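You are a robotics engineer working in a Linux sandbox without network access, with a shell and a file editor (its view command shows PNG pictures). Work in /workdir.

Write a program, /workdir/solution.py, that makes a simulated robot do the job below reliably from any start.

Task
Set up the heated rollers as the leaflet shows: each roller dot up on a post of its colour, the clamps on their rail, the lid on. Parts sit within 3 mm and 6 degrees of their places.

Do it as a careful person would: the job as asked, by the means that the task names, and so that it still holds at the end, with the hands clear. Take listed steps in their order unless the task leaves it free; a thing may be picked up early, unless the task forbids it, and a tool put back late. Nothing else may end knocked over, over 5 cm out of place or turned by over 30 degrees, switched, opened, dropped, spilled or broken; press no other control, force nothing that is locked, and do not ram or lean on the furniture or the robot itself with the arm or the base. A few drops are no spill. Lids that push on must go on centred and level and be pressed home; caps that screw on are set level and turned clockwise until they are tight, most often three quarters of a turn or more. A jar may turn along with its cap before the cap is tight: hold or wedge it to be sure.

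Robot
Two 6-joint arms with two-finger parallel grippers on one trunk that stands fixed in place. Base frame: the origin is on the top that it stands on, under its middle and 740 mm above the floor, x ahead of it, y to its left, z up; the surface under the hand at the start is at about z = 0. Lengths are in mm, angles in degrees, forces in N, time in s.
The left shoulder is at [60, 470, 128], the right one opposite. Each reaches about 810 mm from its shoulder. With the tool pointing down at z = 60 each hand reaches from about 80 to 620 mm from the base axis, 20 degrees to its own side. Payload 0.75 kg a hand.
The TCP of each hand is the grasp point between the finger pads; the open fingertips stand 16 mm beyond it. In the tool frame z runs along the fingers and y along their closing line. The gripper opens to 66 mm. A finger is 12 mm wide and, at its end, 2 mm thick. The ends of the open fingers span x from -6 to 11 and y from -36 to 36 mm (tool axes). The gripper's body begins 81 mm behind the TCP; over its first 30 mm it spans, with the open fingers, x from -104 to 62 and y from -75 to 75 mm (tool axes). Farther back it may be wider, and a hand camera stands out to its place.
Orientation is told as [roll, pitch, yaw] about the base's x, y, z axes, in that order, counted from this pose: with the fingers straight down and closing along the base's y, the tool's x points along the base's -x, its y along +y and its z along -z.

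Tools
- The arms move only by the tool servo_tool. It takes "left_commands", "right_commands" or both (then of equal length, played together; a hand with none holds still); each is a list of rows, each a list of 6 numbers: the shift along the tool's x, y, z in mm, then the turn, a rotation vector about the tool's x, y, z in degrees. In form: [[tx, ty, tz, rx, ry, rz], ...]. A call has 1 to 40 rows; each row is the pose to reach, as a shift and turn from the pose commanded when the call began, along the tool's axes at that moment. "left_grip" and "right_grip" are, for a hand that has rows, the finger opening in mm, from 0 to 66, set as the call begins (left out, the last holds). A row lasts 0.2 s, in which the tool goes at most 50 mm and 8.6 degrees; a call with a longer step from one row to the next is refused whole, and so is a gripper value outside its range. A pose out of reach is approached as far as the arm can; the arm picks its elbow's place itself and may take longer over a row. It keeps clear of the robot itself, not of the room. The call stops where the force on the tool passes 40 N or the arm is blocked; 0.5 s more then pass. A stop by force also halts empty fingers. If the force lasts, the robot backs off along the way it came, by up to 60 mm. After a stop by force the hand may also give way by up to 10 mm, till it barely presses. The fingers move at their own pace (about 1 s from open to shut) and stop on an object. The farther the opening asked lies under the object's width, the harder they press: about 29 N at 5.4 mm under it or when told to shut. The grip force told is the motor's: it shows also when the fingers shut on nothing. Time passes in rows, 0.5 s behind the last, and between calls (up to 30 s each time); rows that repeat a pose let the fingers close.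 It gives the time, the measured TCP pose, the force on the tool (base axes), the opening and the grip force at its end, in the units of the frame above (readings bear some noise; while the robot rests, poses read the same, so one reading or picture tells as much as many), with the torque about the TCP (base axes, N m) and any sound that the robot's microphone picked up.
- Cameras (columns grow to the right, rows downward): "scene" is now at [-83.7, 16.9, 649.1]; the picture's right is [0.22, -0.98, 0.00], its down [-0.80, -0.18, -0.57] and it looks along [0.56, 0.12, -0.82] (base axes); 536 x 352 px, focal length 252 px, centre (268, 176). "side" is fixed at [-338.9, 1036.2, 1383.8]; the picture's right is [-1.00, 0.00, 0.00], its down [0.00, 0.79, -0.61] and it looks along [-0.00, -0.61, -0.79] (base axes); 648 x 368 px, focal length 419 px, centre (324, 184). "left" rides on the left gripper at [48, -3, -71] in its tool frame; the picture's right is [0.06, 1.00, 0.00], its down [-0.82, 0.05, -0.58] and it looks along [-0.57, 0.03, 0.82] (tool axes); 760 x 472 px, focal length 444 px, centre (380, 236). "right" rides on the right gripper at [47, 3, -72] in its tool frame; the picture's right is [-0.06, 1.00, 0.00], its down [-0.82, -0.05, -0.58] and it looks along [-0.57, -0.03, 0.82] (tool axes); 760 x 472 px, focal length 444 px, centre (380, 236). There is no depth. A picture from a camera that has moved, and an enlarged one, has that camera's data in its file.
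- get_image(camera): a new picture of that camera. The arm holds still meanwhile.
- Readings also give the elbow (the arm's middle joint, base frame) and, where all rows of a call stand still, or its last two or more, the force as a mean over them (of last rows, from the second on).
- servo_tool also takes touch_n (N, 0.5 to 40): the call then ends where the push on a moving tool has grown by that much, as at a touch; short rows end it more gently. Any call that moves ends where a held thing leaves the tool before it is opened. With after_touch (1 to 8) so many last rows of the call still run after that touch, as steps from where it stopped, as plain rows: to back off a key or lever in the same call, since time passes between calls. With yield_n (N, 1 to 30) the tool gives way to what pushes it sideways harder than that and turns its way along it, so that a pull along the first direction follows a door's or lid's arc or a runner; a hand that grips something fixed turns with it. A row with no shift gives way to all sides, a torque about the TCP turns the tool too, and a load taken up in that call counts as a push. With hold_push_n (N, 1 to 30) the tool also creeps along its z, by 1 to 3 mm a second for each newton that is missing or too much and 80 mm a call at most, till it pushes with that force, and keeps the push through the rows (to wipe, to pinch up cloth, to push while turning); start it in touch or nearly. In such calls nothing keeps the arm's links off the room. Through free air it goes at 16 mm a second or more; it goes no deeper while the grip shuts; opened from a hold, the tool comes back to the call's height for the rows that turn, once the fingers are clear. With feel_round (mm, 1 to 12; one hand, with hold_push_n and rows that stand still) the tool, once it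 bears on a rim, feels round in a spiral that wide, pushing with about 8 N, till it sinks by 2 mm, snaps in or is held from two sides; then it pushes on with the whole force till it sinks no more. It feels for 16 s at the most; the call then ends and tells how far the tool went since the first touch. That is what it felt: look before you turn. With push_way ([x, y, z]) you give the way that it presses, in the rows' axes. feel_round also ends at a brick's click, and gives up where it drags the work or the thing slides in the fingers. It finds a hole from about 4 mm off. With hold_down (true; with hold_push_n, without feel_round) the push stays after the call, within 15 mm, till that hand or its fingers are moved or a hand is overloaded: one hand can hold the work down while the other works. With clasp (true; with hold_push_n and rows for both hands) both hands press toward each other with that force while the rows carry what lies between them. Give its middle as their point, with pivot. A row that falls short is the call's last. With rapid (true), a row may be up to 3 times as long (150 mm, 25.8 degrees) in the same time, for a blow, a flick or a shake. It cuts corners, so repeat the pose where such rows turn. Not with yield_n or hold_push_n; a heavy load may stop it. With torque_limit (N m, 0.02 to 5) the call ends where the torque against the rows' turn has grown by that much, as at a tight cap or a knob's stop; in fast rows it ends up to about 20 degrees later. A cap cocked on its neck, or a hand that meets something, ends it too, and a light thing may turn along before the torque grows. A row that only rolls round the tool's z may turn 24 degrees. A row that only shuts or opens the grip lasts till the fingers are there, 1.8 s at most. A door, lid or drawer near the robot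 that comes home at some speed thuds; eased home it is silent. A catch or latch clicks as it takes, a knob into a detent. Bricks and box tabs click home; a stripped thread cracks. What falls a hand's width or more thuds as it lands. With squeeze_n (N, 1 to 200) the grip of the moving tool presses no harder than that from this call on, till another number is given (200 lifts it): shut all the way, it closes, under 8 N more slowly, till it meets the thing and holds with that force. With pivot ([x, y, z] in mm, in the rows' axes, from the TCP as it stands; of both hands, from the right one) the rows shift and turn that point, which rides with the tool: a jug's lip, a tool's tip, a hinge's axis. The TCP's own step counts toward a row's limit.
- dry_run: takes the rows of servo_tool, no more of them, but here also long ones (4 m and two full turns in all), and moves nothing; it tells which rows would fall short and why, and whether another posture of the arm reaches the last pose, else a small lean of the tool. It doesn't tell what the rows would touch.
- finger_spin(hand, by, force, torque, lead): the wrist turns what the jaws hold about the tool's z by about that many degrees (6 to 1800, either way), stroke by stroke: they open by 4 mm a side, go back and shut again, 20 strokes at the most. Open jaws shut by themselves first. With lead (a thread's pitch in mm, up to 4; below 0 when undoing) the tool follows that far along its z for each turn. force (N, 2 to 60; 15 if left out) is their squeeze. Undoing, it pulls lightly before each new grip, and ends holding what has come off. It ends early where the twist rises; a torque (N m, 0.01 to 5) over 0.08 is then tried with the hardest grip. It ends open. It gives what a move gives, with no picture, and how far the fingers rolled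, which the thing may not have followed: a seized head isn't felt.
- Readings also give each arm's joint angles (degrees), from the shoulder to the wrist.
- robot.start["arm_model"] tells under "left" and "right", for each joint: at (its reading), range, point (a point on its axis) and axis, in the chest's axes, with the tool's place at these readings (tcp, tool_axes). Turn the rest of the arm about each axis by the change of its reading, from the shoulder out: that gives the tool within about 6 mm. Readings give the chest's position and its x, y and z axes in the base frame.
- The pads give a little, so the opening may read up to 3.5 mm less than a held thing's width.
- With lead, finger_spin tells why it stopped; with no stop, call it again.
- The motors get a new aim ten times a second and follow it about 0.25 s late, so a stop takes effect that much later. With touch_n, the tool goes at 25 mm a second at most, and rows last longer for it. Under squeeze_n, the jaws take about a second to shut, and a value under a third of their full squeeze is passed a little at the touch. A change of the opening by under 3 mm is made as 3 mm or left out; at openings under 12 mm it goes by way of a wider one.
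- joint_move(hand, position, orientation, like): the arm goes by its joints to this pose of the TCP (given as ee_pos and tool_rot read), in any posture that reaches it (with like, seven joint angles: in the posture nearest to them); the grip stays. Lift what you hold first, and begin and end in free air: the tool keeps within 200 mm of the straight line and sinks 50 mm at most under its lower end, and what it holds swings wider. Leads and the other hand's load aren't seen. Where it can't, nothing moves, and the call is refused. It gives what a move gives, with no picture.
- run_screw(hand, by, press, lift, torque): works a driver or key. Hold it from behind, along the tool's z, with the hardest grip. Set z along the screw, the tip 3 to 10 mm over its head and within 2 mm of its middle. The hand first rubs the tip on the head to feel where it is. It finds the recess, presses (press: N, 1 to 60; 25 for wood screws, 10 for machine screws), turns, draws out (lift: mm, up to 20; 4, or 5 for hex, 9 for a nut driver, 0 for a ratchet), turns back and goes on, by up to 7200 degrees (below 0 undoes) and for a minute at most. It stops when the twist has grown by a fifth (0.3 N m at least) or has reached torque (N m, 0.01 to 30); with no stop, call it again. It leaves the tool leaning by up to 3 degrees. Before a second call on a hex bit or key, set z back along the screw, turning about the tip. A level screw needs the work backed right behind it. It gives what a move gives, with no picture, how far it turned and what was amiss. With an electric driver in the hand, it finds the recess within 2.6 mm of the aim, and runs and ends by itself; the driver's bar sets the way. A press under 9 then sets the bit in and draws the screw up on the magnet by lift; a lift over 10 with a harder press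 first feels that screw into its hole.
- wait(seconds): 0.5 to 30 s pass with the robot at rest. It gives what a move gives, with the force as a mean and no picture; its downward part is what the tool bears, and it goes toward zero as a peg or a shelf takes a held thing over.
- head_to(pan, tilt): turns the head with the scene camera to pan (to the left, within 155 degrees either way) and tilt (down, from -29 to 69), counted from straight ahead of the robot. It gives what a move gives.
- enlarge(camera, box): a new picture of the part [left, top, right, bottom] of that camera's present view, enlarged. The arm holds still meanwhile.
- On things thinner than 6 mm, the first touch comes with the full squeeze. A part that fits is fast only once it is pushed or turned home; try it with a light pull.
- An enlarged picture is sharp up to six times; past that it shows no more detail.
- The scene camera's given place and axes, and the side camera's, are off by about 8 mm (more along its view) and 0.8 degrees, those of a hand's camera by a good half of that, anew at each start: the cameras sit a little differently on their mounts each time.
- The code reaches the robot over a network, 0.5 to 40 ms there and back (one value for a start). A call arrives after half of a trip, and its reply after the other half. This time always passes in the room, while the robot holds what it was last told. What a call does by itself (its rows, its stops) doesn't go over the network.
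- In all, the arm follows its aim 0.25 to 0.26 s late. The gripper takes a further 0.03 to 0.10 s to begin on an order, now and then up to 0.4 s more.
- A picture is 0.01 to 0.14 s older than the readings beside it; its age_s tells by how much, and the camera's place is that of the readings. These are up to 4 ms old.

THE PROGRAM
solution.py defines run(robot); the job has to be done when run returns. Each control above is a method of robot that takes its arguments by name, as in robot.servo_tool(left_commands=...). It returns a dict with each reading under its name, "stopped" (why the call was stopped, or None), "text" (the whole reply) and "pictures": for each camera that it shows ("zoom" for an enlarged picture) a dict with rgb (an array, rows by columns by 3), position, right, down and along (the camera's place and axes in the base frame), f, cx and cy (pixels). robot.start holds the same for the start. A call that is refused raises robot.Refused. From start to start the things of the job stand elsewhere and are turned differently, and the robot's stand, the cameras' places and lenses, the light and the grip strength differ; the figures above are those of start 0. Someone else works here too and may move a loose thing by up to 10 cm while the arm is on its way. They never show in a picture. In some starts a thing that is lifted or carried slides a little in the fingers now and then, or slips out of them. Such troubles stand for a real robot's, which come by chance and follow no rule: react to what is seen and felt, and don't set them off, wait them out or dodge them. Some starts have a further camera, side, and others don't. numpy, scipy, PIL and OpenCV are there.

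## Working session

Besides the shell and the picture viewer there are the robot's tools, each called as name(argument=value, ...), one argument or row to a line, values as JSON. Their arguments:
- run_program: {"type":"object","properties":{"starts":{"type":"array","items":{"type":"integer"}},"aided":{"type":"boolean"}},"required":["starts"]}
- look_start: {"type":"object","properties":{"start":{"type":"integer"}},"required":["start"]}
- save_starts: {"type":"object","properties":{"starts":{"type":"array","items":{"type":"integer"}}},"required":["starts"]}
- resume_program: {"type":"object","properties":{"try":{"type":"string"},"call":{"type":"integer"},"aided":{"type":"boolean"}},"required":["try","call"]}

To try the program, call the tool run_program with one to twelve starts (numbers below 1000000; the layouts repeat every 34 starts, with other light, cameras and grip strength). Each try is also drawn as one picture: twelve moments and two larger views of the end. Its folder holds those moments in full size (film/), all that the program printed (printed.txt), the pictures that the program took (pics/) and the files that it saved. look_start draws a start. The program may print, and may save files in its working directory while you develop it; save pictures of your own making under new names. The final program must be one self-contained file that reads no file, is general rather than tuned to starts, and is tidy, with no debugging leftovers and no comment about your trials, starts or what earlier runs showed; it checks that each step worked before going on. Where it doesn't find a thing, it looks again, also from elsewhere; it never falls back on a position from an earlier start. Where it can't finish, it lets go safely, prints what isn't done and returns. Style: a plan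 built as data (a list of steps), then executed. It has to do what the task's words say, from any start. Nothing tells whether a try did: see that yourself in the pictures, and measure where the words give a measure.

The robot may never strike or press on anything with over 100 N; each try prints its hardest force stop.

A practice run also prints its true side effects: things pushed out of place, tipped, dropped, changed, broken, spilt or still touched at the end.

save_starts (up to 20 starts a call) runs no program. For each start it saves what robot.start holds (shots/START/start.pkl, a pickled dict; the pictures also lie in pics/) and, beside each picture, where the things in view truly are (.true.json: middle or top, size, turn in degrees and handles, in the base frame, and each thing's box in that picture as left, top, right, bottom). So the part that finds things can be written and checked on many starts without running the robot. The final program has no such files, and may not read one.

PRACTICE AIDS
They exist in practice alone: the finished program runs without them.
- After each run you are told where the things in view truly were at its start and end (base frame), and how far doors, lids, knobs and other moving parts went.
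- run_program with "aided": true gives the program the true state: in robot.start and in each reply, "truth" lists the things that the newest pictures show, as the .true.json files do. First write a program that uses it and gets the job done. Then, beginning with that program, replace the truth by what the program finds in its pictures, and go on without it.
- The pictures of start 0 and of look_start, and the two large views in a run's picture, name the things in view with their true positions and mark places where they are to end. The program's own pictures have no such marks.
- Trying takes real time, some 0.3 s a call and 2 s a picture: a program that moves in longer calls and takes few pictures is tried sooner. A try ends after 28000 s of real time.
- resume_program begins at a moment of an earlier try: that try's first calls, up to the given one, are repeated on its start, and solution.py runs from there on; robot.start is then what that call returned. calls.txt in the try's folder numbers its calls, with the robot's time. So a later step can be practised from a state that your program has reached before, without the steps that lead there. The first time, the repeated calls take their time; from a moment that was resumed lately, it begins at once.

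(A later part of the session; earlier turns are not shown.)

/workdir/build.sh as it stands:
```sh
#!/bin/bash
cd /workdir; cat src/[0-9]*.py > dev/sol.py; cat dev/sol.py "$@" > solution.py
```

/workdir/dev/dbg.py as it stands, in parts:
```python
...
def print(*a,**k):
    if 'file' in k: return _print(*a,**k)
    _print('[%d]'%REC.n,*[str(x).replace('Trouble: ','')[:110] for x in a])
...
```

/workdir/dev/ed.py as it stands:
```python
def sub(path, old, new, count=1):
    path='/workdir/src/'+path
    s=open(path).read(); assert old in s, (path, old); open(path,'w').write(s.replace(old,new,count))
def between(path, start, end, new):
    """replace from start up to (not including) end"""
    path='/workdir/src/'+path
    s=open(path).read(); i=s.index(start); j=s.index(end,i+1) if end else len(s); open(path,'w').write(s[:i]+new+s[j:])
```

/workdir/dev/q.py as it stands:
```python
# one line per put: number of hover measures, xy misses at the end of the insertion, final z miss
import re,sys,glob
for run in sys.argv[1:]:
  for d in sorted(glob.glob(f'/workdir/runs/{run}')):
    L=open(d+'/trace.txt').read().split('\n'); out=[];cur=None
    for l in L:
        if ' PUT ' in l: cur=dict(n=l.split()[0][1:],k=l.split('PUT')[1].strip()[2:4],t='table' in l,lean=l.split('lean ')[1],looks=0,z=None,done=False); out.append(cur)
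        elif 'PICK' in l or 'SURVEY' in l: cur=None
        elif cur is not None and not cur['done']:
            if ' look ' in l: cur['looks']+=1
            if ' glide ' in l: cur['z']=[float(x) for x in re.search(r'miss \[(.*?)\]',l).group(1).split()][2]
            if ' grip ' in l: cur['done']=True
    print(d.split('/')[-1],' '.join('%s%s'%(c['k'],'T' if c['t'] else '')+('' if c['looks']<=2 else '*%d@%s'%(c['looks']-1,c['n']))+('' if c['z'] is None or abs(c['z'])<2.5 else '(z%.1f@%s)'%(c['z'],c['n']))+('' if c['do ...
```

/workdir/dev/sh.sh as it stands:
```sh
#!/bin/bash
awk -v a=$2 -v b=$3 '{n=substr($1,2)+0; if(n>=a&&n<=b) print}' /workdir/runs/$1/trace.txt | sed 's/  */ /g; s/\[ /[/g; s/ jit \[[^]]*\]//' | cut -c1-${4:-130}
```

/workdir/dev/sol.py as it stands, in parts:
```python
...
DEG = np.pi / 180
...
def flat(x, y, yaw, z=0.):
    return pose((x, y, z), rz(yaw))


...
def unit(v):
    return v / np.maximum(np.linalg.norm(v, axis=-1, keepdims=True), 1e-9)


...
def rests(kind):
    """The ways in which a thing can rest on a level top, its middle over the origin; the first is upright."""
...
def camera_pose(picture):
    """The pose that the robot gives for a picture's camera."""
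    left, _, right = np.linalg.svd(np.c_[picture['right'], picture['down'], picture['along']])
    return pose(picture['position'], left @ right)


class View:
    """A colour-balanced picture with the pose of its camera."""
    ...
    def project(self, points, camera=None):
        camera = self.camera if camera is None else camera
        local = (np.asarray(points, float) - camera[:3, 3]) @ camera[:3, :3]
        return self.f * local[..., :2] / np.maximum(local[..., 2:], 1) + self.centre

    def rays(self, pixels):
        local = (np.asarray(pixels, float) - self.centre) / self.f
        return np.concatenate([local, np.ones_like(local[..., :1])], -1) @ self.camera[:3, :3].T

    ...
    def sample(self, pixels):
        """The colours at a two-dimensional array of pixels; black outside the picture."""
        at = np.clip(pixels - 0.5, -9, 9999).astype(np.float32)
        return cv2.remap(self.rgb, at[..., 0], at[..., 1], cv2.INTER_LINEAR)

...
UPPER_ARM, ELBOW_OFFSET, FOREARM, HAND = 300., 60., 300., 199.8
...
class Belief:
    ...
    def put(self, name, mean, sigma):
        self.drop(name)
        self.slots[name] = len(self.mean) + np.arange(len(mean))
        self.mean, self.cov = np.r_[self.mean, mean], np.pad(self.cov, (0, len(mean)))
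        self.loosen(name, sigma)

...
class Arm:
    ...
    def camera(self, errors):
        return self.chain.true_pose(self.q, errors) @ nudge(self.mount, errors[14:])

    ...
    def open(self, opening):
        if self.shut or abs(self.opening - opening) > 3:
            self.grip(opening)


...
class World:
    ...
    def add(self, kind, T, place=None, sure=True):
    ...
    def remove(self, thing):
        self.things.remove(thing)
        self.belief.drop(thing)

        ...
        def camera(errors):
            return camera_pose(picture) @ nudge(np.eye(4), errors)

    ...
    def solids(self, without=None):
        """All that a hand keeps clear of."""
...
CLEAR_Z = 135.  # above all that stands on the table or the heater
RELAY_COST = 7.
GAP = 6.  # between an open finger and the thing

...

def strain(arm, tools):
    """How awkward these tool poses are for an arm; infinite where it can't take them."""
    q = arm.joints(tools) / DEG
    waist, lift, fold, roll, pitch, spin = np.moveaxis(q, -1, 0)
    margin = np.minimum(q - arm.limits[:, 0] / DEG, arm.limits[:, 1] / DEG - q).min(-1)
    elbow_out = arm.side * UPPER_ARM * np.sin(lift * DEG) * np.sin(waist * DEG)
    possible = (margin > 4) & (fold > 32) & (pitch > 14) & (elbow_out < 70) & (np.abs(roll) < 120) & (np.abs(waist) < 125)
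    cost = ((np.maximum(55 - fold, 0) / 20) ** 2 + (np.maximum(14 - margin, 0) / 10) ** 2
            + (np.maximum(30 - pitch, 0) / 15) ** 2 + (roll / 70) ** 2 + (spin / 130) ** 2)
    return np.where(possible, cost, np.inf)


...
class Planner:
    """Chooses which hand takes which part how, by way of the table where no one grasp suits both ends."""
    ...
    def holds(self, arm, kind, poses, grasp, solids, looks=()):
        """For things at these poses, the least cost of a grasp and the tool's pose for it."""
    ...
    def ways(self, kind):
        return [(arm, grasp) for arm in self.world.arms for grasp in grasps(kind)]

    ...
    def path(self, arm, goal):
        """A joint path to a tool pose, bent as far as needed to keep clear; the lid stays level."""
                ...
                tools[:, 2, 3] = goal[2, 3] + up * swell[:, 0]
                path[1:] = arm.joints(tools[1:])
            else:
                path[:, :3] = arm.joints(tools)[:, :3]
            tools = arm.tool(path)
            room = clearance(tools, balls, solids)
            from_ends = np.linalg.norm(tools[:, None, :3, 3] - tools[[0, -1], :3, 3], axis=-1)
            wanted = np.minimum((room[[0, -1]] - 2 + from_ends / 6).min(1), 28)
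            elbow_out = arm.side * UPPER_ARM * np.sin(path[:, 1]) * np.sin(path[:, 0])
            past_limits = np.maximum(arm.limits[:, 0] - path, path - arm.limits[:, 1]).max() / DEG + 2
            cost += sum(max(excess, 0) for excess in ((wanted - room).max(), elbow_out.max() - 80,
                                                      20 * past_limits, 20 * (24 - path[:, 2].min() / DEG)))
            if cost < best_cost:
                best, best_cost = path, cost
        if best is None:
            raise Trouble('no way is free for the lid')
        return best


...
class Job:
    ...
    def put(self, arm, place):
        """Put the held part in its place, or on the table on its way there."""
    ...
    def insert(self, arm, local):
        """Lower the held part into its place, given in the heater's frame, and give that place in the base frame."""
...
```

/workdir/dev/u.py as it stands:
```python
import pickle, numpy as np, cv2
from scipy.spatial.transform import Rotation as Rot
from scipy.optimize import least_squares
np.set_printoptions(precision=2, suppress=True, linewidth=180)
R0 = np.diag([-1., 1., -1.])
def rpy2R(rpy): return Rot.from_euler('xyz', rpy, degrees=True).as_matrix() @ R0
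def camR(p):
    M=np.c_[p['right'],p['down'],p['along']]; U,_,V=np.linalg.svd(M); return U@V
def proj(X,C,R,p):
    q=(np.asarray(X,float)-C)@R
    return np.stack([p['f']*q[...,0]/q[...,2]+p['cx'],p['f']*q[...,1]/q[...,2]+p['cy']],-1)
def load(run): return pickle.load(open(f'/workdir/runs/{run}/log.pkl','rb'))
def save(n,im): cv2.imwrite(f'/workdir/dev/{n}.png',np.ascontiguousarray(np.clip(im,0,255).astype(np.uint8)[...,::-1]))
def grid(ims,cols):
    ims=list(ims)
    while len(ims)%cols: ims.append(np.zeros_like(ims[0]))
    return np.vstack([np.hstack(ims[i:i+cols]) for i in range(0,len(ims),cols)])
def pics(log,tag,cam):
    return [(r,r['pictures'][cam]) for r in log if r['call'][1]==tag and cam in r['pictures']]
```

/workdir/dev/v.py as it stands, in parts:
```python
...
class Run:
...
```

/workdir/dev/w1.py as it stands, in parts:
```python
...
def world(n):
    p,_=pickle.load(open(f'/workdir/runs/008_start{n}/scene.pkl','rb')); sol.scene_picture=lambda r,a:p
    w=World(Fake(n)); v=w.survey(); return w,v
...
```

```bash
cd /workdir; rm -rf dev/bak/src_025; cp -r src dev/bak/src_025; dev/sh.sh 025_start14 255 282 150 | grep -v -e cover; echo; dev/sh.sh 025_start17 358 380 150 | grep -v cover; python dev/q.py '025_*'; grep -h FEEL runs/025_*/trace.txt | sed 's/  */ /g' | cut -c1-150
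```

```text
[255 355s] grip 33.0 -> 33.3 0.0
[256 356s] glide r z156 miss [-0.3 -0.6 4.2] rot [0.4 -0.1 0.3] F [0.5 1.4 -1.6]
[257 357s] travel r [294. -38.2 157.9] lean 0 q [62. 27. 64. -3. 90. -33.] miss [-1. 0.4 6.2]
[258 357s] look r marks 7 found 7 heater 7 res 0.0/0.1 H [273.5 -5.3 8.8]
[258 357s] PICK ('teal', 56.95, -38.9) r at [213.6 -401. 2. ] lean 10 w 21.0
[259 361s] travel r [214.1 -400.1 111.3] lean 10 q [17. -39. 147. 5. 68. -42.] miss [-0.1 1.1 0.8]
[260 361s] look r marks 2 found 1 heater 0 res 0.0/0.0 H [273.4 -5.3 8.8]
[260 361s] PICK ('teal', 56.95, -38.9) r at [214.6 -403.3 0.8] lean 10 w 21.0
[261 364s] glide r z88 miss [1.7 0.4 0.5] rot [0.1 0.2 0.6] F [-0.2 -0.8 0.9]
[263 366s] glide r z60 miss [-1. 0.9 1. ] rot [0.1 -0.2 0. ] F [0.5 -0.4 2. ]
[264 366s] grip 0 -> 19.8 30.7
[265 368s] glide r z141 miss [-1.2 -2.5 0.4] rot [-0.2 0.4 -0.2] F [4.8 -0.1 -2.6]
[265 368s] PUT ('teal', 56.95, -38.9) home [336.7 -33.6 108. ] lean 10
[266 370s] TROUBLE the right arm was stopped (stopped in row 4 (right hand): the arm was blocked (upper arm on something outside); the commanded pose 
[267 371s] glide r z195 miss [-1.4 -1.7 -2.9] rot [-0.4 0.3 -0.7] F [1.6 -1.5 -2.5]
[276 375s] fit lid agree 110 d [0.4 -1.8 -0.1] [-0.2 0.2 0.2] at [368.6 437.7 52.4]
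[276 375s] SURVEY H [273.4 -5.3 8.8] missing {} scene [-3. -5.2 -7.8 0. -0.4 0.4] [('clamp', array([202.2, -258.4, 2. ])), ('clamp', array([346.8, -38
[276 375s] PUT ('teal', 56.95, -38.9) home [336.7 -33.6 108. ] lean 10
[277 381s] travel r [335.4 -94.6 233. ] lean 10 q [54. 14. 70. -3. 87. 4.] miss [1. -1.2 2.3]
[278 381s] look r marks 7 found 5 heater 5 res 0.0/0.1 H [273.4 -5.3 8.8]
[278 381s] fit teal agree 185 d [0.5 -0.1 -0.3] [0. -0.6 -0.1] at [335.9 -96.8 205.4]
[279 384s] glide r z167 miss [1. -0.9 -0.6] rot [-0.1 -0.2 -0.1] F [0.6 -0.3 2.5]
[280 384s] look r marks 4 found 3 heater 3 res 0.1/0.1 H [273.4 -5.3 8.8]
[280 384s] fit teal agree 168 d [0.2 -0. -0.1] [0. -0.5 -0. ] at [337. -35.7 136.7]
[281 385s] glide r z164 miss [0.5 0.5 0.5] rot [0.2 0. -0. ] F [-2.3 -5.5 -1.5]
[282 387s] glide r z142 miss [0.7 0.8 0.6] rot [0.1 -0. -0.1] F [0.3 0.9 1.5]

[358 559s] glide r z122 miss [-3. -4.1 -9.8] rot [-1.5 1. -0.1] F [-0.6 0.4 -1. ]
[359 560s] glide r z122 miss [-2.6 -5.6 -7.9] rot [-1.3 0.7 -0.3] F [0. 0.2 1. ]
[360 560s] look r marks 0 found 0 heater 0 res 0.0/0.0 H [342.3 29.6 -88.3]
[360 560s] fit clamp agree 115 d [-0.1 0.2 1.5] [-0. 10.6 -0.8] at [324.9 -85.5 91.7]
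[361 563s] glide r z117 miss [-5.2 -1.9 -6.4] rot [-0.9 0.8 0.2] F [2.9 4.7 2.9]
[362 564s] glide r z117 miss [-2.2 -3.8 -4.2] rot [-1.2 0.6 -0. ] F [0.5 0.4 -1. ]
[363 566s] glide r z117 miss [-0.5 -0.7 -3.1] rot [-0.3 0. 0.1] F [-1.2 0.2 -2. ]
[364 567s] glide r z117 miss [-0.9 -1.6 -1. ] rot [-0.6 0.2 0.1] F [-0.6 1.1 -2. ]
[365 568s] glide r z95 miss [-2.4 -1.6 -2.9] rot [0. 0.6 -0.2] F [1.5 3.6 2.3]
[366 569s] glide r z89 miss [-0.5 0.5 1.9] rot [0.2 -0.3 -0. ] F [3.3 6.9 10.9]
[367 571s] TROUBLE the right arm was stopped (out of reach)
[368 572s] glide r z152 miss [-4.6 -8.4 -17.5] rot [-0.2 0.4 0.3] F [0.7 2. -1.7]
[377 577s] fit lid agree 110 d [2.9 2.2 0.2] [0.2 -0.1 1.5] at [300.5 385.5 52.7]
[377 577s] SURVEY H [342.3 29.6 -88.3] missing {} scene [3. 7. -2.4 -0.4 -0.7 0.1] [('clamp', array([453.6, -383.2, 2. ])), ('clamp', array([396. , -3
[377 577s] PICK ('clamp', 109.0, -15.5) r at [328.7 -78.9 48.2] lean 0 w 3.0
[378 582s] travel r [331.7 -95.3 190.6] lean 0 q [55. 21. 69. -1. 89. -35.] miss [-1.8 -0.9 -0.3]
[379 582s] look r marks 7 found 7 heater 7 res 0.0/0.1 H [342.3 29.6 -88.3]
[379 582s] fit clamp agree 92 d [0.3 -1.7 0. ] [-0. 0. -0.2] at [328.4 -80.2 67.1]
[379 582s] PICK ('clamp', 109.0, 15.5) r at [453.6 -383.2 2. ] lean 0 w 3.0
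[380 586s] travel r [456.7 -399.6 144.4] lean 0 q [11. 10. 93. -1. 76. -79.] miss [2.3 0.9 -0.4]
025_start1 puT pu pu pu pu pi pi pi pi te te teT te te te cl cl*2@399(z6.7@399) cl*2@430 clT cl li(z4.2@511)
025_start12 pu pu pu pu pi pi pi pi te*2@188 te te te te(z2.5@273) cl(z3.2@301) cl(z12.9@323) cl(z12.6@345) cl(z12.0@367) li(z3.0@415)
025_start14 pu pu pu pu pi pi pi pi te te te te te(z-2.9@265)! te cl(z11.7@304) cl cl cl(z11.5@361) li(z4.1@411)
025_start15 pu pu pu pu(z12.2@97) pi*2@120 pi pi pi te te te te te*2@294 clT cl clT cl clT cl clT cl li(z6.4@516)
025_start16 pu pu pu pu pi pi pi pi te te te te te clT cl clT cl clT cl clT cl li(z3.3@460)
025_start17 pu pu pu pu pi pi pi pi te*2@207 te te te te cl(z12.1@318) cl*3@340(z-17.5@340)! cl cl li(z3.6@435)
025_start19 pu pu pu pu pi pi pi pi te te te te te clT cl clT cl clT cl clT cl(z-4.0@427)! cl li
025_start7 pu(z10.7@34) pu puT pu puT pu pi piT pi piT pi(z6.6@229) piT pi te te te(z12.4@326) te teT te clT cl clT cl clT cl clT cl li(z2.9@576)
[408 626s] FEEL ['uch: [8.1, -5.2, -3.7]'] [386. 36.9 110.1] F [-1.1 2. 5. ]
[417 644s] FEEL ['h: [-2.7, -2.1, -11.7]'] : it sank and bears again, or is held from two sides; the co [375.9 38.2 94.7] F [-1.9 -2.5 -0.4]
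[437 678s] FEEL ['ch: [-1.4, -1.1, -6.5]'] : it sank and bears again, or is held from two sides; the co [385.7 66.4 104.2] F [-3.4 -2.8 1.6]
[196 303s] FEEL ['h: [-0.4, -0.9, -25.9]'] : it sank and bears again, or is held from two sides; the co [178.9 71.4 123. ] F [-0.6 -2.7 -2.6]
[333 494s] FEEL ['ch: [0.1, -5.8, -17.8]'] : it sank and bears again, or is held from two sides; the co [393.6 22.3 94.4] F [-0.3 -0.2 4.5]
[356 538s] FEEL ['h: [-4.0, -6.7, -17.7]'] : it sank and bears again, or is held from two sides; the co [401.5 45.8 93.9] F [ 0.1 -0.7 3.6]
[378 582s] FEEL ['h: [-4.2, -4.5, -16.5]'] : it sank and bears again, or is held from two sides; the co [408.8 69.8 95.1] F [-0.3 -1.3 3.2]
[311 423s] FEEL ['h: [-1.4, -0.3, -16.9]'] : it sank and bears again, or is held from two sides; the co [387.8 -35.9 92.7] F [1.2 0.1 4.4]
[372 513s] FEEL ['uch: [0.7, 0.2, -16.4]'] : it sank and bears again, or is held from two sides; the co [376.2 44.7 93.3] F [ 0.8 -0.5 3.8]
[107 167s] FEEL ['h: [-0.3, -3.8, -46.6]'] : it sank and bears again, or is held from two sides; the co [269. 96.8 107.9] F [-0.7 -1.6 0.5]
[130 202s] FEEL ['h: [-1.6, -3.5, -34.3]'] : it sank and bears again, or is held from two sides; the co [336.1 -54.2 116.8] F [1.5 3.9 4.1]
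[301 450s] FEEL ['h: [-0.2, -1.2, -19.0]'] : it sank and bears again, or is held from two sides; the co [350. 110.6 130.8] F [-1.1 -2.1 2.2]
[214 333s] FEEL ['ch: [0.1, -0.2, -12.0]'] : it sank and bears again, or is held from two sides; the co [300.7 138.9 125.8] F [0.2 2. 3.7]
[328 484s] FEEL ['h: [-0.6, -3.2, -16.3]'] it sank and bears again, or is held from two sides; the com [301.8 -81.3 92.7] F [-2.1 -2.3 0.3]
[348 531s] FEEL ['ouch: [1.8, -4.6, 0.0]'] [333.7 -79.7 108.8] F [2.2 6.7 7.2]
[357 558s] FEEL ['ouch: [1.8, 4.5, -2.4]'] [336. -84. 104.2] F [4.9 5.6 7.6]
[42 77s] FEEL ['h: [-0.8, -1.7, -44.5]'] : it sank and bears again, or is held from two sides; the co [241.1 89.9 106.2] F [ 0.1 -1.4 3.6]
[236 421s] FEEL ['ch: [-0.7, 0.5, -18.5]'] it sank and bears again, or is held from two sides; the com [354.3 114.3 102.2] F [-0.4 -0.6 3.6]
[336 584s] FEEL ['h: [-3.2, -7.4, -46.3]'] : it sank and bears again, or is held from two sides; the co [353.7 64.9 106.1] F [-0.3 -1.6 2.1]
```

```bash
cd /workdir/dev && python - <<'EOF'
from v import *
for name,n in (('025_start14',266),('025_start17',367)):
    r=Run(name)
    for i in (n-1,n):
        c,k,rep=r.log[i-1]
        print(name,i,c,{a:(len(b) if isinstance(b,list) else b) for a,b in k.items()})
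        print([l for l in rep['text'].split('\n') if not l.startswith(('left','chest','head'))])
EOF
```

```text
025_start14 265 servo_tool {'right_commands': 7}
['time_s: 368.3', 'right_ee_pos: [208.6, -412.4, 139.4]', 'right_tool_rot: [-0.9, -6.4, 41.5]', 'right_force: [4.8, -0.1, -2.6]', 'right_torque: [0.03, -0.03, 0.09]', 'right_gripper_width: 19.8', 'right_grasp_force: 31.0', 'right_joint angles: [19.2, -42.3, 0.0, 142.3, 1.7, 73.8, -22.7]', 'right_elbow: [-89.0, -522.2, 390.0]', "right joints allow a turn about the tool's z of: [190.0, -150.0]", 'the right upper arm leant on something, up to 13 N']
025_start14 266 servo_tool {'right_commands': 17}
['time_s: 369.7', 'right_ee_pos: [228.3, -401.6, 159.1]', 'right_tool_rot: [-1.2, -7.2, 40.5]', 'right_force: [1.5, 2.0, 1.2]', 'right_torque: [-0.02, 0.0, -0.05]', 'right_gripper_width: 19.8', 'right_grasp_force: 31.3', 'right_joint angles: [20.8, -38.6, 0.0, 136.7, 1.3, 74.7, -19.9]', 'right_elbow: [-71.2, -520.0, 400.1]', "right joints allow a turn about the tool's z of: [190.0, -150.0]", 'the right upper arm leant on something, up to 21 N', 'stops so far: 1', 'stopped in row 4 (right hand): the arm was blocked (upper arm on something outside); the commanded pose is now the measured one']
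025_start17 366 servo_tool {'right_commands': 3}
['time_s: 569.0', 'right_ee_pos: [330.2, -76.4, 90.0]', 'right_tool_rot: [1.0, -2.5, 1.3]', 'right_force: [3.3, 6.9, 10.9]', 'right_torque: [-0.02, 0.08, 0.07]', 'right_gripper_width: 2.3', 'right_grasp_force: 21.8', 'right_joint angles: [56.2, 25.2, 0.0, 81.2, -1.5, 71.4, 55.2]', 'right_elbow: [161.0, -318.8, 374.0]', "right joints allow a turn about the tool's z of: [120.0, -230.0]"]
025_start17 367 servo_tool {'right_commands': 1, 'right_grip': 15.0}
['time_s: 570.8', 'right_ee_pos: [330.6, -76.6, 90.1]', 'right_tool_rot: [0.9, -2.7, 1.4]', 'right_force: [-0.4, -0.8, -1.0]', 'right_mean force: [-0.23, -0.43, 0.09]', 'right_torque: [0.06, 0.01, 0.01]', 'right_gripper_width: 15.4', 'right_grasp_force: 0.1', 'right_joint angles: [56.2, 25.2, 0.0, 81.1, -1.7, 71.4, 55.2]', 'right_elbow: [161.0, -318.8, 374.0]', "right hand out of reach, approached as far as the arm can: row 1 (row 1: the arm can't take that pose from this posture; short by 0.0 mm and 3.0 degrees)", "right joints allow a turn about the tool's z of: [120.0, -230.0]"]
```

```bash
cd /workdir/dev && python - <<'EOF'
import pickle,glob,numpy as np
E=[]
for f in sorted(glob.glob('/workdir/runs/*/log.pkl')):
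    try: L=pickle.load(open(f,'rb'))
    except Exception as e: print(f,'unreadable'); continue
    L=L[0] if isinstance(L,tuple) else L
    for i,x in enumerate(L):
        rep=x[2]
        if not isinstance(rep,dict): continue
        t=rep.get('text','')
        for l in t.split('\n'):
            if 'leant' in l or 'blocked' in l or 'bumped' in l or 'touched' in l:
                s='right' if 'right' in l else 'left'
                print(f.split('/')[-2],i+1,l[:90],rep.get(s+'_elbow'),rep.get(s+'_joint angles',[0]*4)[:4])
        for s in('right','left'):
            if s+'_elbow' in rep: E.append((s=='left',f.split('/')[-2],i+1,*rep[s+'_elbow'],*rep[s+'_joint angles'][:4]))
pickle.dump(E,open('/tmp/elb.pkl','wb'))
for side in (False,True):
    A=[e for e in E if e[0]==side and e[3]<-55]
    seen=set()
    for e in sorted(A,key=lambda e:e[3]):
        key=(round(e[3]/15),round(e[4]/15))
        if key not in seen: seen.add(key); print(e[1:6],e[6:8],e[9]) if abs(e[4])>470 or e[3]<-100 else 0
EOF
ls /workdir/runs/025_start14/ /workdir/runs/025_start14/film; ls /workdir/runs/025_start14/pics | head -5
```

```text
/workdir/runs/025_start14/:
calls.txt
film
film.png
log.pkl
pics
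printed.txt
solution.py
trace.txt

/workdir/runs/025_start14/film:
00_0s.png
01_25s.png
02_63s.png
03_89s.png
04_116s.png
05_165s.png
06_208s.png
07_292s.png
08_364s.png
09_419s.png
10_579s.png
11_609s.png
000_left.json
000_left.png
000_right.json
000_right.png
000_scene.jsonTraceback (most recent call last):
  File "<stdin>", line 8, in <module>
KeyError: 2
```

View /workdir/runs/025_start14/film.png

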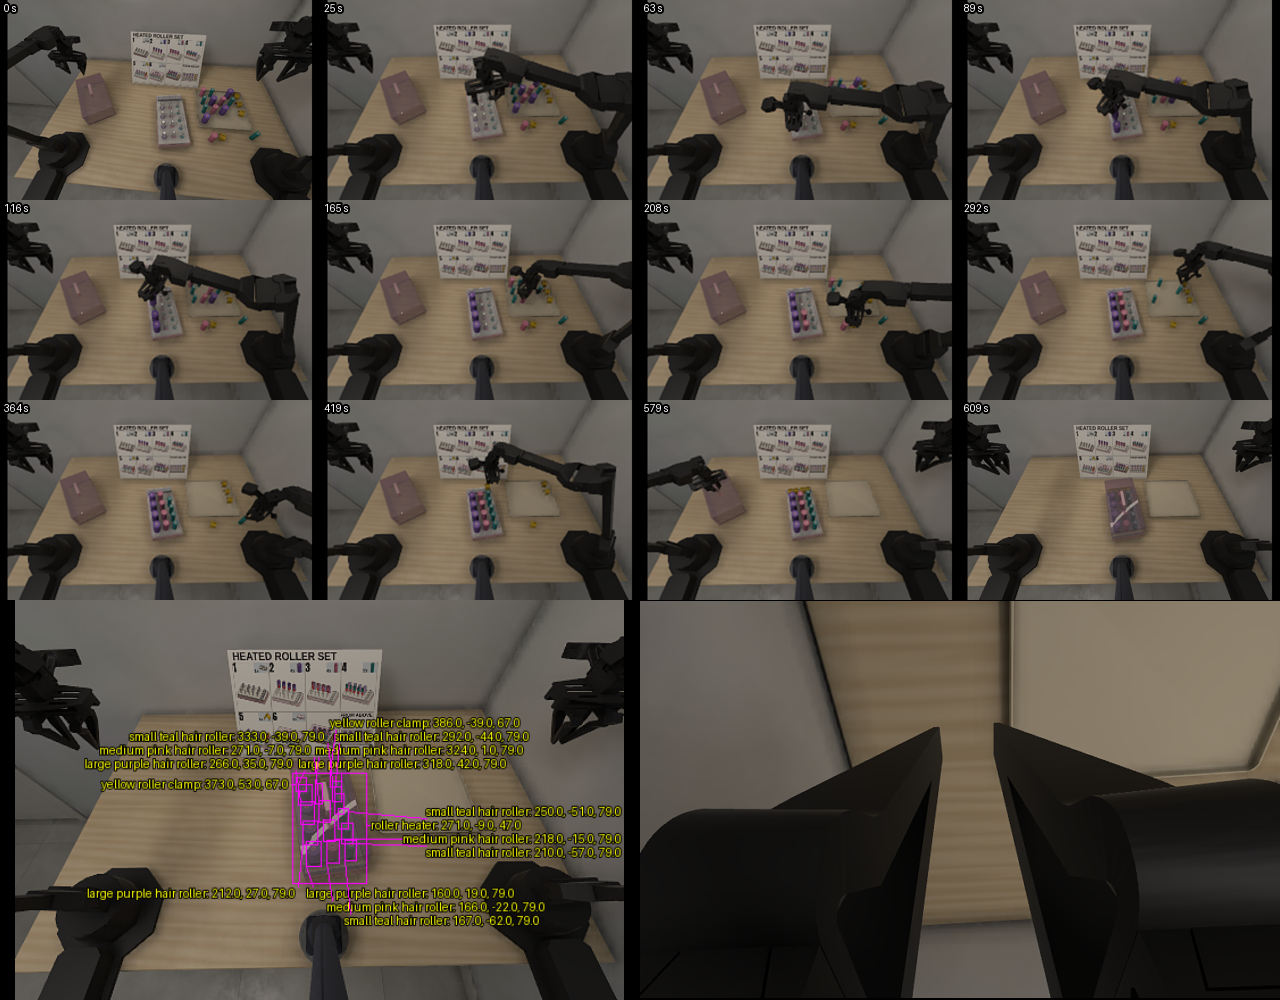

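```bash
cd /workdir/dev && python - <<'EOF'
import pickle,glob,numpy as np
E=[]
for f in sorted(glob.glob('/workdir/runs/*/log.pkl')):
    try: L=pickle.load(open(f,'rb'))
    except Exception as e: print(f,'unreadable'); continue
    L=L[0] if isinstance(L,tuple) else L
    for i,x in enumerate(L):
        if not isinstance(x,tuple) or len(x)<3 or not isinstance(x[2],dict): continue
        rep=x[2]
        t=rep.get('text','')
        for l in t.split('\n'):
            if 'leant' in l or 'blocked' in l or 'bumped' in l or 'touched' in l:
                s='right' if 'right' in l else 'left'
                print(f.split('/')[-2],i+1,l[:90],rep.get(s+'_elbow'),rep.get(s+'_joint angles',[0]*4)[:4])
        for s in('right','left'):
            if s+'_elbow' in rep: E.append((s=='left',f.split('/')[-2],i+1,*rep[s+'_elbow'],*rep[s+'_joint angles'][:4]))
pickle.dump(E,open('/tmp/elb.pkl','wb'))
for side in (False,True):
    best={}
    for e in E:
        if e[0]==side:
            st=e[1].split('_')[1]
            if st not in best or abs(e[4])>abs(best[st][4]): best[st]=e
    print([(e[1][4:],round(e[3]),round(e[4])) for e in sorted(best.values(),key=lambda e:-abs(e[4]))[:12]])
EOF
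ls /workdir/shots | tr '\n' ' '; ls /workdir/shots/14 /workdir/shots/14/pics; python - <<'EOF'
import pickle,cv2,numpy as np,glob
ims=[]
for s in range(20):
    st=pickle.load(open(f'/workdir/shots/{s}/start.pkl','rb'))
    if 'side' in st['pictures'] and len(ims)<6:
        im=np.ascontiguousarray(st['pictures']['side']['rgb'][...,::-1]); im=cv2.resize(im,(648,368)); cv2.putText(im,str(s),(5,20),0,.7,(0,255,255),2); ims.append(im)
    print(s,'side' in st['pictures'],end='; ')
while len(ims)<6: ims.append(ims[0]*0)
cv2.imwrite('/workdir/dev/g.png',np.vstack([np.hstack(ims[i:i+2]) for i in (0,2,4)]))
EOF
```

```text
021_start5 272 the right upper arm leant on something, up to 15 N [142.1, -267.1, 342.0] [67.9, 34.5, 0.0, 49.1]
025_start14 265 the right upper arm leant on something, up to 13 N [-89.0, -522.2, 390.0] [19.2, -42.3, 0.0, 142.3]
025_start14 266 the right upper arm leant on something, up to 21 N [-71.2, -520.0, 400.1] [20.8, -38.6, 0.0, 136.7]
025_start14 266 stopped in row 4 (right hand): the arm was blocked (upper arm on something outside); the c [-71.2, -520.0, 400.1] [20.8, -38.6, 0.0, 136.7]
025_start14 267 the right upper arm leant on something, up to 10 N [-74.0, -521.1, 397.8] [20.7, -39.2, 0.0, 131.0]
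025_start14 268 the right upper arm leant on something, up to 13 N [21.9, -471.9, 432.1] [3.5, -18.3, 0.0, 98.9]
[('start11', -95, -529), ('start14', -89, -522), ('start13', -57, -521), ('start5', -62, -516), ('start6', -9, -510), ('start3', 289, -507), ('start12', -14, -501), ('start18', 21, -499), ('start4', 21, -497), ('start19', -4, -497), ('start10', 36, -496), ('start9', 43, -491)]
[('start4', 149, 567), ('start19', 154, 567), ('start17', 63, 528), ('start13', 116, 527), ('start0', -105, 525), ('start10', 61, 521), ('start14', 59, 512), ('start5', 4, 507), ('start2', 5, 506), ('start15', 8, 499), ('start6', 48, 490), ('start7', 46, 485)]
0 1 10 11 12 13 14 15 16 17 18 19 2 3 4 5 6 7 8 9 /workdir/shots/14:
pics
start.pkl

/workdir/shots/14/pics:
000_left.json
000_left.png
000_left.true.json
000_right.json
000_right.png
000_right.true.json
000_scene.json
000_scene.png
000_scene.true.json
000_side.json
000_side.png
000_side.true.json
0 True; 1 True; 2 True; 3 True; 4 True; 5 True; 6 True; 7 True; 8 True; 9 True; 10 True; 11 True; 12 True; 13 True; 14 True; 15 True; 16 True; 17 True; 18 True; 19 True; 
```

View /workdir/dev/g.png

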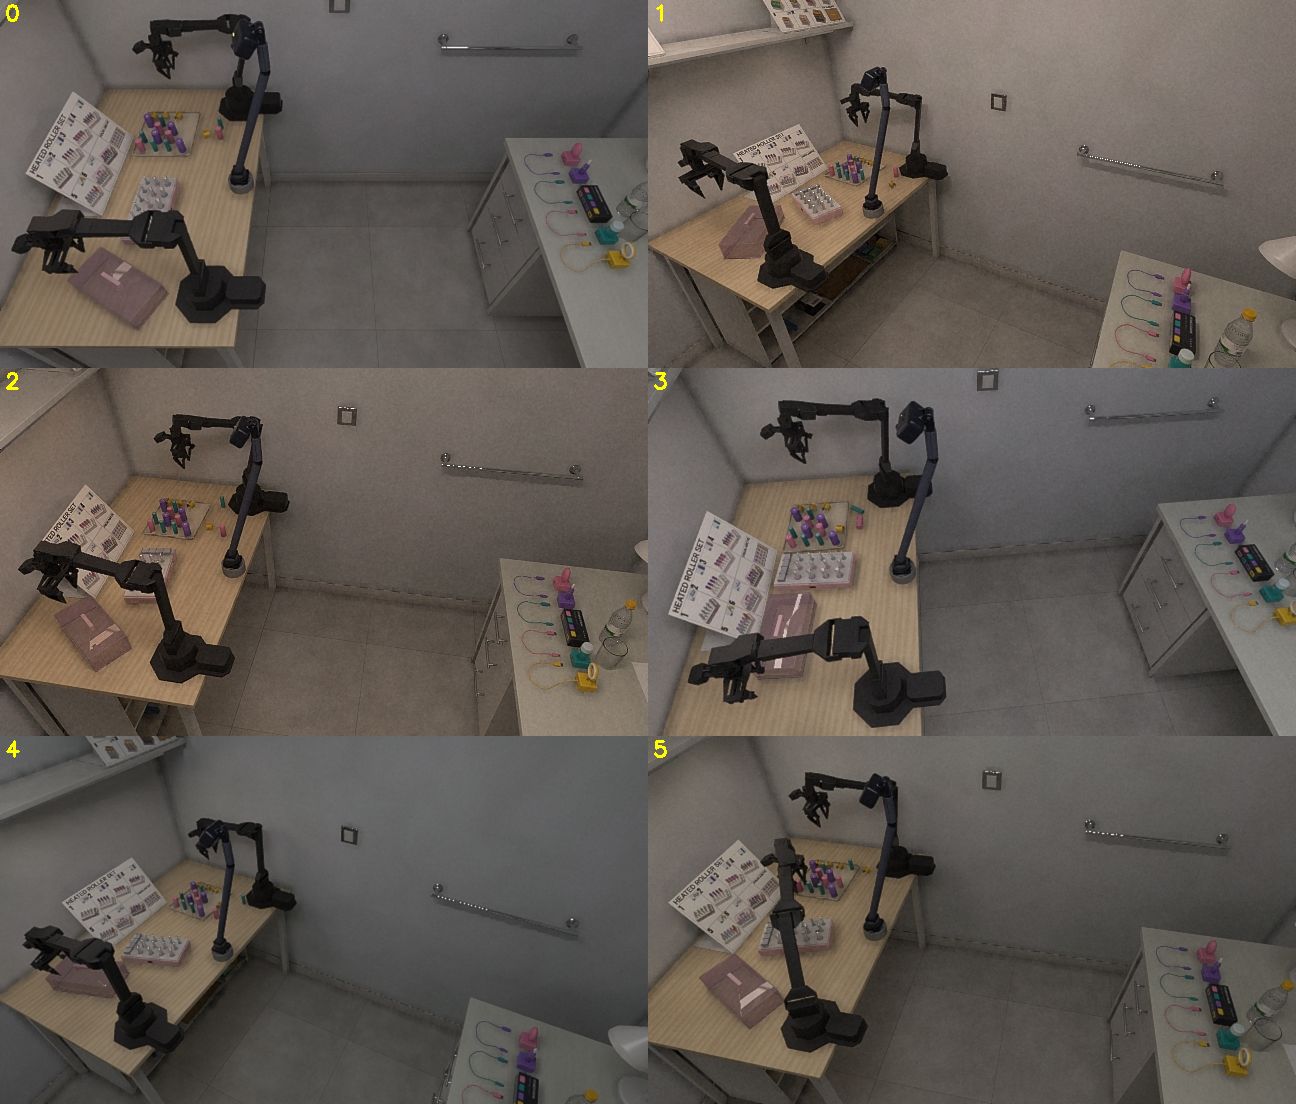

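```bash
cd /workdir/dev && cat > k1.py <<'EOF'
from v import *
# rectify the table level near the right wall from the scene camera, several starts
ims=[]
for s in (0,5,11,13,14,7):
    st=pickle.load(open(f'/workdir/shots/{s}/start.pkl','rb'))
    row=[]
    for cam in ('scene','side'):
        p=st['pictures'][cam]; v=View(p,camera_pose(p))
        X,Y=np.meshgrid(np.arange(700,-100,-2.),np.arange(-440,-700,-2.),indexing='ij')
        im=np.clip(v.sample(v.project(np.stack([X,Y,0*X],-1)))*1.4,0,255).astype(np.uint8)
        for y in (-550,-600,-650): im[::6,(-440-y)//2]=(255,0,0)
        row.append(im)
    im=np.hstack(row); cv2.putText(im,str(s),(5,20),0,.6,(255,255,0),2); ims.append(im)
save('g',np.hstack(ims))
# the switch
px={0:(339,3),1:(350,102),2:(347,47),3:(339,12),4:(349,99),5:(344,44)}
A=[];b=[]
for s,q in px.items():
    p=pickle.load(open(f'/workdir/shots/{s}/start.pkl','rb'))['pictures']['side']; v=View(p,camera_pose(p))
    q=np.array(q)*v.size/(648,368); d=unit(v.rays(q)); o=v.camera[:3,3]
    print(s,o,'at y=-600',o+d*(-600-o[1])/d[1])
EOF
python k1.py; python - <<'EOF'
import pickle,numpy as np
E=pickle.load(open('/tmp/elb.pkl','rb')); best={}
for e in E:
    if not e[0]:
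        out=-300*np.sin(np.radians(e[7]))*np.sin(np.radians(e[6]))
        if e[1] not in best or out>best[e[1]][0]: best[e[1]]=(round(out),e[2],e[6],e[7])
print(sorted(((v,k) for k,v in best.items()),reverse=True)[:14])
EOF
../dev/sh.sh 021_start5 270 272
```

```text
0 [-338.9 1036.2 1383.8] at y=-600 [-401.  -600.   466.2]
1 [-1113.5  1122.9  1082.6] at y=-600 [-390.6 -600.   462.3]
2 [-627.5 1410.2 1540.1] at y=-600 [-411.8 -600.   432.1]
3 [-177.3  929.  1348.6] at y=-600 [-382.4 -600.   468. ]
4 [-988.3  907.7 1356.2] at y=-600 [-403.8 -600.   459.6]
5 [-645.5 1073.1 1297.4] at y=-600 [-408.1 -600.   455.7]
[((74, 172, 20.8, -44.0), '021_start11'), ((70, 251, 23.5, -36.0), '016_start13'), ((70, 225, 62.2, -15.2), '025_start1'), ((69, 351, 56.2, -16.0), '020_start3'), ((69, 272, 25.7, -32.2), '020_start13'), ((69, 268, 23.5, -35.4), '010_start13'), ((69, 11, 64.1, -14.9), '020_start9'), ((68, 410, 61.2, -15.0), '021_start8'), ((68, 181, 62.2, -14.9), '021_start1'), ((67, 271, 47.1, -17.8), '021_start10'), ((67, 267, 20.7, -39.2), '025_start14'), ((67, 263, 43.4, -19.0), '021_start6'), ((66, 394, 53.8, -15.7), '015_start4'), ((66, 46, 33.1, -23.6), '021_start5')]
[270 448s] grip 0 -> 19.8 33.4
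[271 450s] glide r z142 miss [-1. -0.8 1.1] rot [-0.1 -0.3 -0.4] F [-0.1 -1.3 -2.6]
[271 450s] PUT ('teal', -26.549999999999997, -38.9) home [295.4 61.7 107.6] lean 20
[272 456s] travel r [295.4 61.7 187.6] lean 20 q [68. 34. 49. -5. 78. 19.] miss [-1.7 1.9 -1.1]
```

View /workdir/dev/g.png

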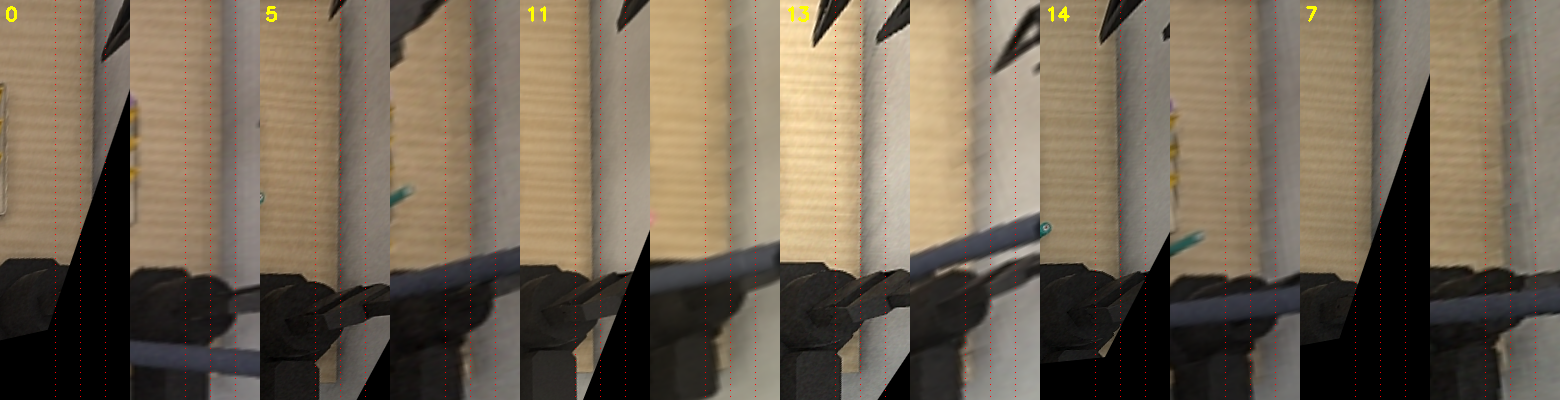

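```bash
cd /workdir/dev && cat w2.py; echo ------; cat w3.py
```

```text
from w1 import *
def desc(arm,T):
    return '%s q%s lean%.0f'%(arm.name[0],np.round(arm.joints(T)/DEG).astype(int),angle_between(T[:3,2],-UP))
for n in map(int,sys.argv[1:]):
    w,v=world(n); P=Planner(w); t00=time.time(); out=[]
    for place in PLACES:
        kind=place[0]; line=kind[:2]
        for hop in range(4):
            t0=time.time()
            try:
                th,arm,g,tool=P.choose_pick(place,[t for t in w.things if t.kind==kind and not t.place])
                vp=P.viewpoint(arm,tool,apply(w.where(th),MIDDLES[kind]*2)[None],1,g.width+12)
                w.remove(th); arm.held=Held(kind,g,tool); arm.opening=g.width
                home,t2=P.choose_put(arm,place)
                vp2=P.viewpoint(arm,t2,np.array([w.landmark(o) for o in w.landmarks(True)]),5); 
                s=P.sight(arm,vp2[None],np.array([w.landmark(o) for o in w.landmarks(True)]))[0]
                arm.held=None
            except Trouble as e: line+=' '+str(e); arm.held=None; break
            T=t2@inv(g.G); w.add(kind,T,place if home else None)
            line+=' %s%.0f>%.0f'%(arm.name[0],angle_between(tool[:3,2],-UP),angle_between(t2[:3,2],-UP))+('(%d,%d)'%tuple(T[:2,3]) if not home else '/%d'%s)
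            if home: break
        out.append(line)
    print(n,'%.0fs'%(time.time()-t00),' | '.join(out))
------
from w1 import *
for n in (3,4,5,9,13,15,18):
    w,v=world(n); P=Planner(w); place=PLACES[-1]
    for p in POSTS:
        th=w.loose(p[0])[0]; w.remove(th); w.add(p[0],w.seat(p),p)
    th,arm,g,tool=P.choose_pick(place,w.loose('lid')); T=th.T
    w.remove(th); arm.held=Held('lid',g,tool); arm.opening=g.width
    arm.q=arm.joints(shifted(tool,lift('lid',T)))
    _,t2=P.choose_put(arm,place); t0=time.time()
    try: path=P.path(arm,shifted(t2,lift('lid',w.seat(place))))
    except Trouble as e: print(n,e); continue
    tools=arm.tool(path); room=clearance(tools,P.balls(arm),w.solids()); L=tools@inv(g.G)
    print(n,arm.name,T[:2,3].round(),w.belief['heater'].round(),'%.2fs'%(time.time()-t0),'room',room[::8].round(),room.min().round(),'fold',(path[:,2].min()/DEG).round(),'maxstep',(np.abs(np.diff(path,axis=0)).max()/DEG).round(),'z',L[:,2,3].min().round(),L[:,2,3].max().round(),'tilt %.1f'%angle_between(L[:,:3,2],UP).max(),'endmiss',(tools[-1]-shifted(t2,95*UP))[:3,3].round(1))
```

```bash
cd /workdir/dev && cat > /tmp/e.py <<'EOF'
import sys; sys.path.insert(0,'/workdir/dev')
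from ed import *
sub('50_plan.py','''def strain(arm, tools):''','''def overhang(arm, q):
    """How far the elbow swings out beyond what is safe beside the table, where a wall may stand."""
    waist, lift = q[..., 0], q[..., 1]
    return arm.side * UPPER_ARM * np.sin(lift) * np.sin(waist) + 25 * np.cos(waist) - ELBOW_ROOM


def strain(arm, tools):''')
sub('50_plan.py','''    elbow_out = arm.side * UPPER_ARM * np.sin(lift * DEG) * np.sin(waist * DEG)
    possible = (margin > 4) & (fold > 32) & (pitch > 14) & (elbow_out < 70) & (np.abs(roll) < 120) & (np.abs(waist) < 125)
''','''    possible = ((margin > 4) & (fold > 32) & (pitch > 14) & (np.abs(roll) < 120) & (np.abs(waist) < 125)
                & (overhang(arm, q * DEG) < 0))
''')
sub('50_plan.py','''            elbow_out = arm.side * UPPER_ARM * np.sin(path[:, 1]) * np.sin(path[:, 0])
''','')
sub('50_plan.py','elbow_out.max() - 80,','3 * (overhang(arm, path).max() - 4),')
sub('50_plan.py','RELAY_COST = 7.\n','ELBOW_ROOM = 68.\nRELAY_COST = 7.\n')
EOF
python /tmp/e.py; cd ..; ./build.sh dev/dbg.py; cd dev; cat w1.py | head -30; cat > k2.py <<'EOF'
from w1 import *
import sol,json
w,v=world(0); P=Planner(w)
pts=[]
for s in range(20):
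    for t in json.load(open(f'/workdir/shots/{s}/pics/000_scene.true.json')):
        pass
for th in list(w.things): w.remove(th)
w.belief.put('heater',np.array([330,130,0.]),(1,1,1)); solids=w.solids()
xs=np.arange(70,300,25); ys=np.arange(-190,-420,-25)
def feas(kind,rest,yaws):
    out=np.zeros((len(ys),len(xs)))
    poses=np.array([flat(x,y,a*DEG,2)@rest for y in ys for x in xs for a in yaws])
    c=np.min([P.holds(arm,kind,poses,g,solids)[0] for arm,g in P.ways(kind)],0)
    return np.isfinite(c).reshape(len(ys),len(xs),-1).mean(-1)
for name,kind,k,yaws in (('roller up','pink',0,[0]),('roller lying','teal',1,range(0,180,30)),('clamp up','clamp',0,range(0,180,30)),('clamp end','clamp',1,range(0,360,60))):
    M=[]
    for lim in (95,68):
        sol.ELBOW_ROOM=lim; M.append(feas(kind,rests(kind)[k],yaws))
    print(name)
    for i,y in enumerate(ys): print(y,*[' '.join('#' if a==1 else '.' if a==0 else str(int(a*6)) for a in m[i])+'   |  ' for m in M])
EOF
python k2.py
```

```text
from sol import *
import sol,sys,time,json
from u import *
class Fake:
    def __init__(s,n): s.start=pickle.load(open(f'/workdir/shots/{n}/start.pkl','rb'))
    def head_to(s,**k): pass
def world(n):
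    p,_=pickle.load(open(f'/workdir/runs/008_start{n}/scene.pkl','rb')); sol.scene_picture=lambda r,a:p
    w=World(Fake(n)); v=w.survey(); return w,v
def draw(w,v):
    im=np.clip(v.rgb,0,255).astype(np.uint8).copy()
    for t in w.things:
        pts,_=outline(v,SHAPES[t.kind],w.where(t),4)
        for q in v.project(apply(w.where(t),pts)): cv2.circle(im,tuple(q.astype(int)),1,(255,255,255) if t.sure else (255,0,0),-1)
    for s in w.spots: cv2.circle(im,tuple(v.project(s).astype(int)),4,(0,0,255),-1)
    return im
if __name__=='__main__':
    ims=[]
    for n in (3,4,5,9,13,15,18):
        t0=time.time(); w,v=world(n)
        tr=json.load(open(f'/workdir/shots/{n}/pics/000_scene.true.json'))['things']
        print(n,'%.1fs'%(time.time()-t0),w.belief['heater'],[t['centre'][:2]+[t['yaw']] for t in tr if 'heater' in t['name']],{k:w.missing(k) for k in SHAPES},len(w.spots),w.leaflet_x.__round__(),[(t.kind,round(t.T[2,2],1)) for t in w.things if t not in w.belief])
        ims.append(cv2.resize(draw(w,v)[330:1250,250:1900],None,fx=.6,fy=.6,interpolation=cv2.INTER_AREA))
    save('g',grid(ims[:6],2))Traceback (most recent call last):
  File "/workdir/dev/k2.py", line 3, in <module>
    w,v=world(0); P=Planner(w)
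        ~~~~~^^^
  File "/workdir/dev/w1.py", line 8, in world
    p,_=pickle.load(open(f'/workdir/runs/008_start{n}/scene.pkl','rb')); sol.scene_picture=lambda r,a:p
                    ~~~~^^^^^^^^^^^^^^^^^^^^^^^^^^^^^^^^^^^^^^^^^^^^^^
FileNotFoundError: [Errno 2] No such file or directory: '/workdir/runs/008_start0/scene.pkl'
```

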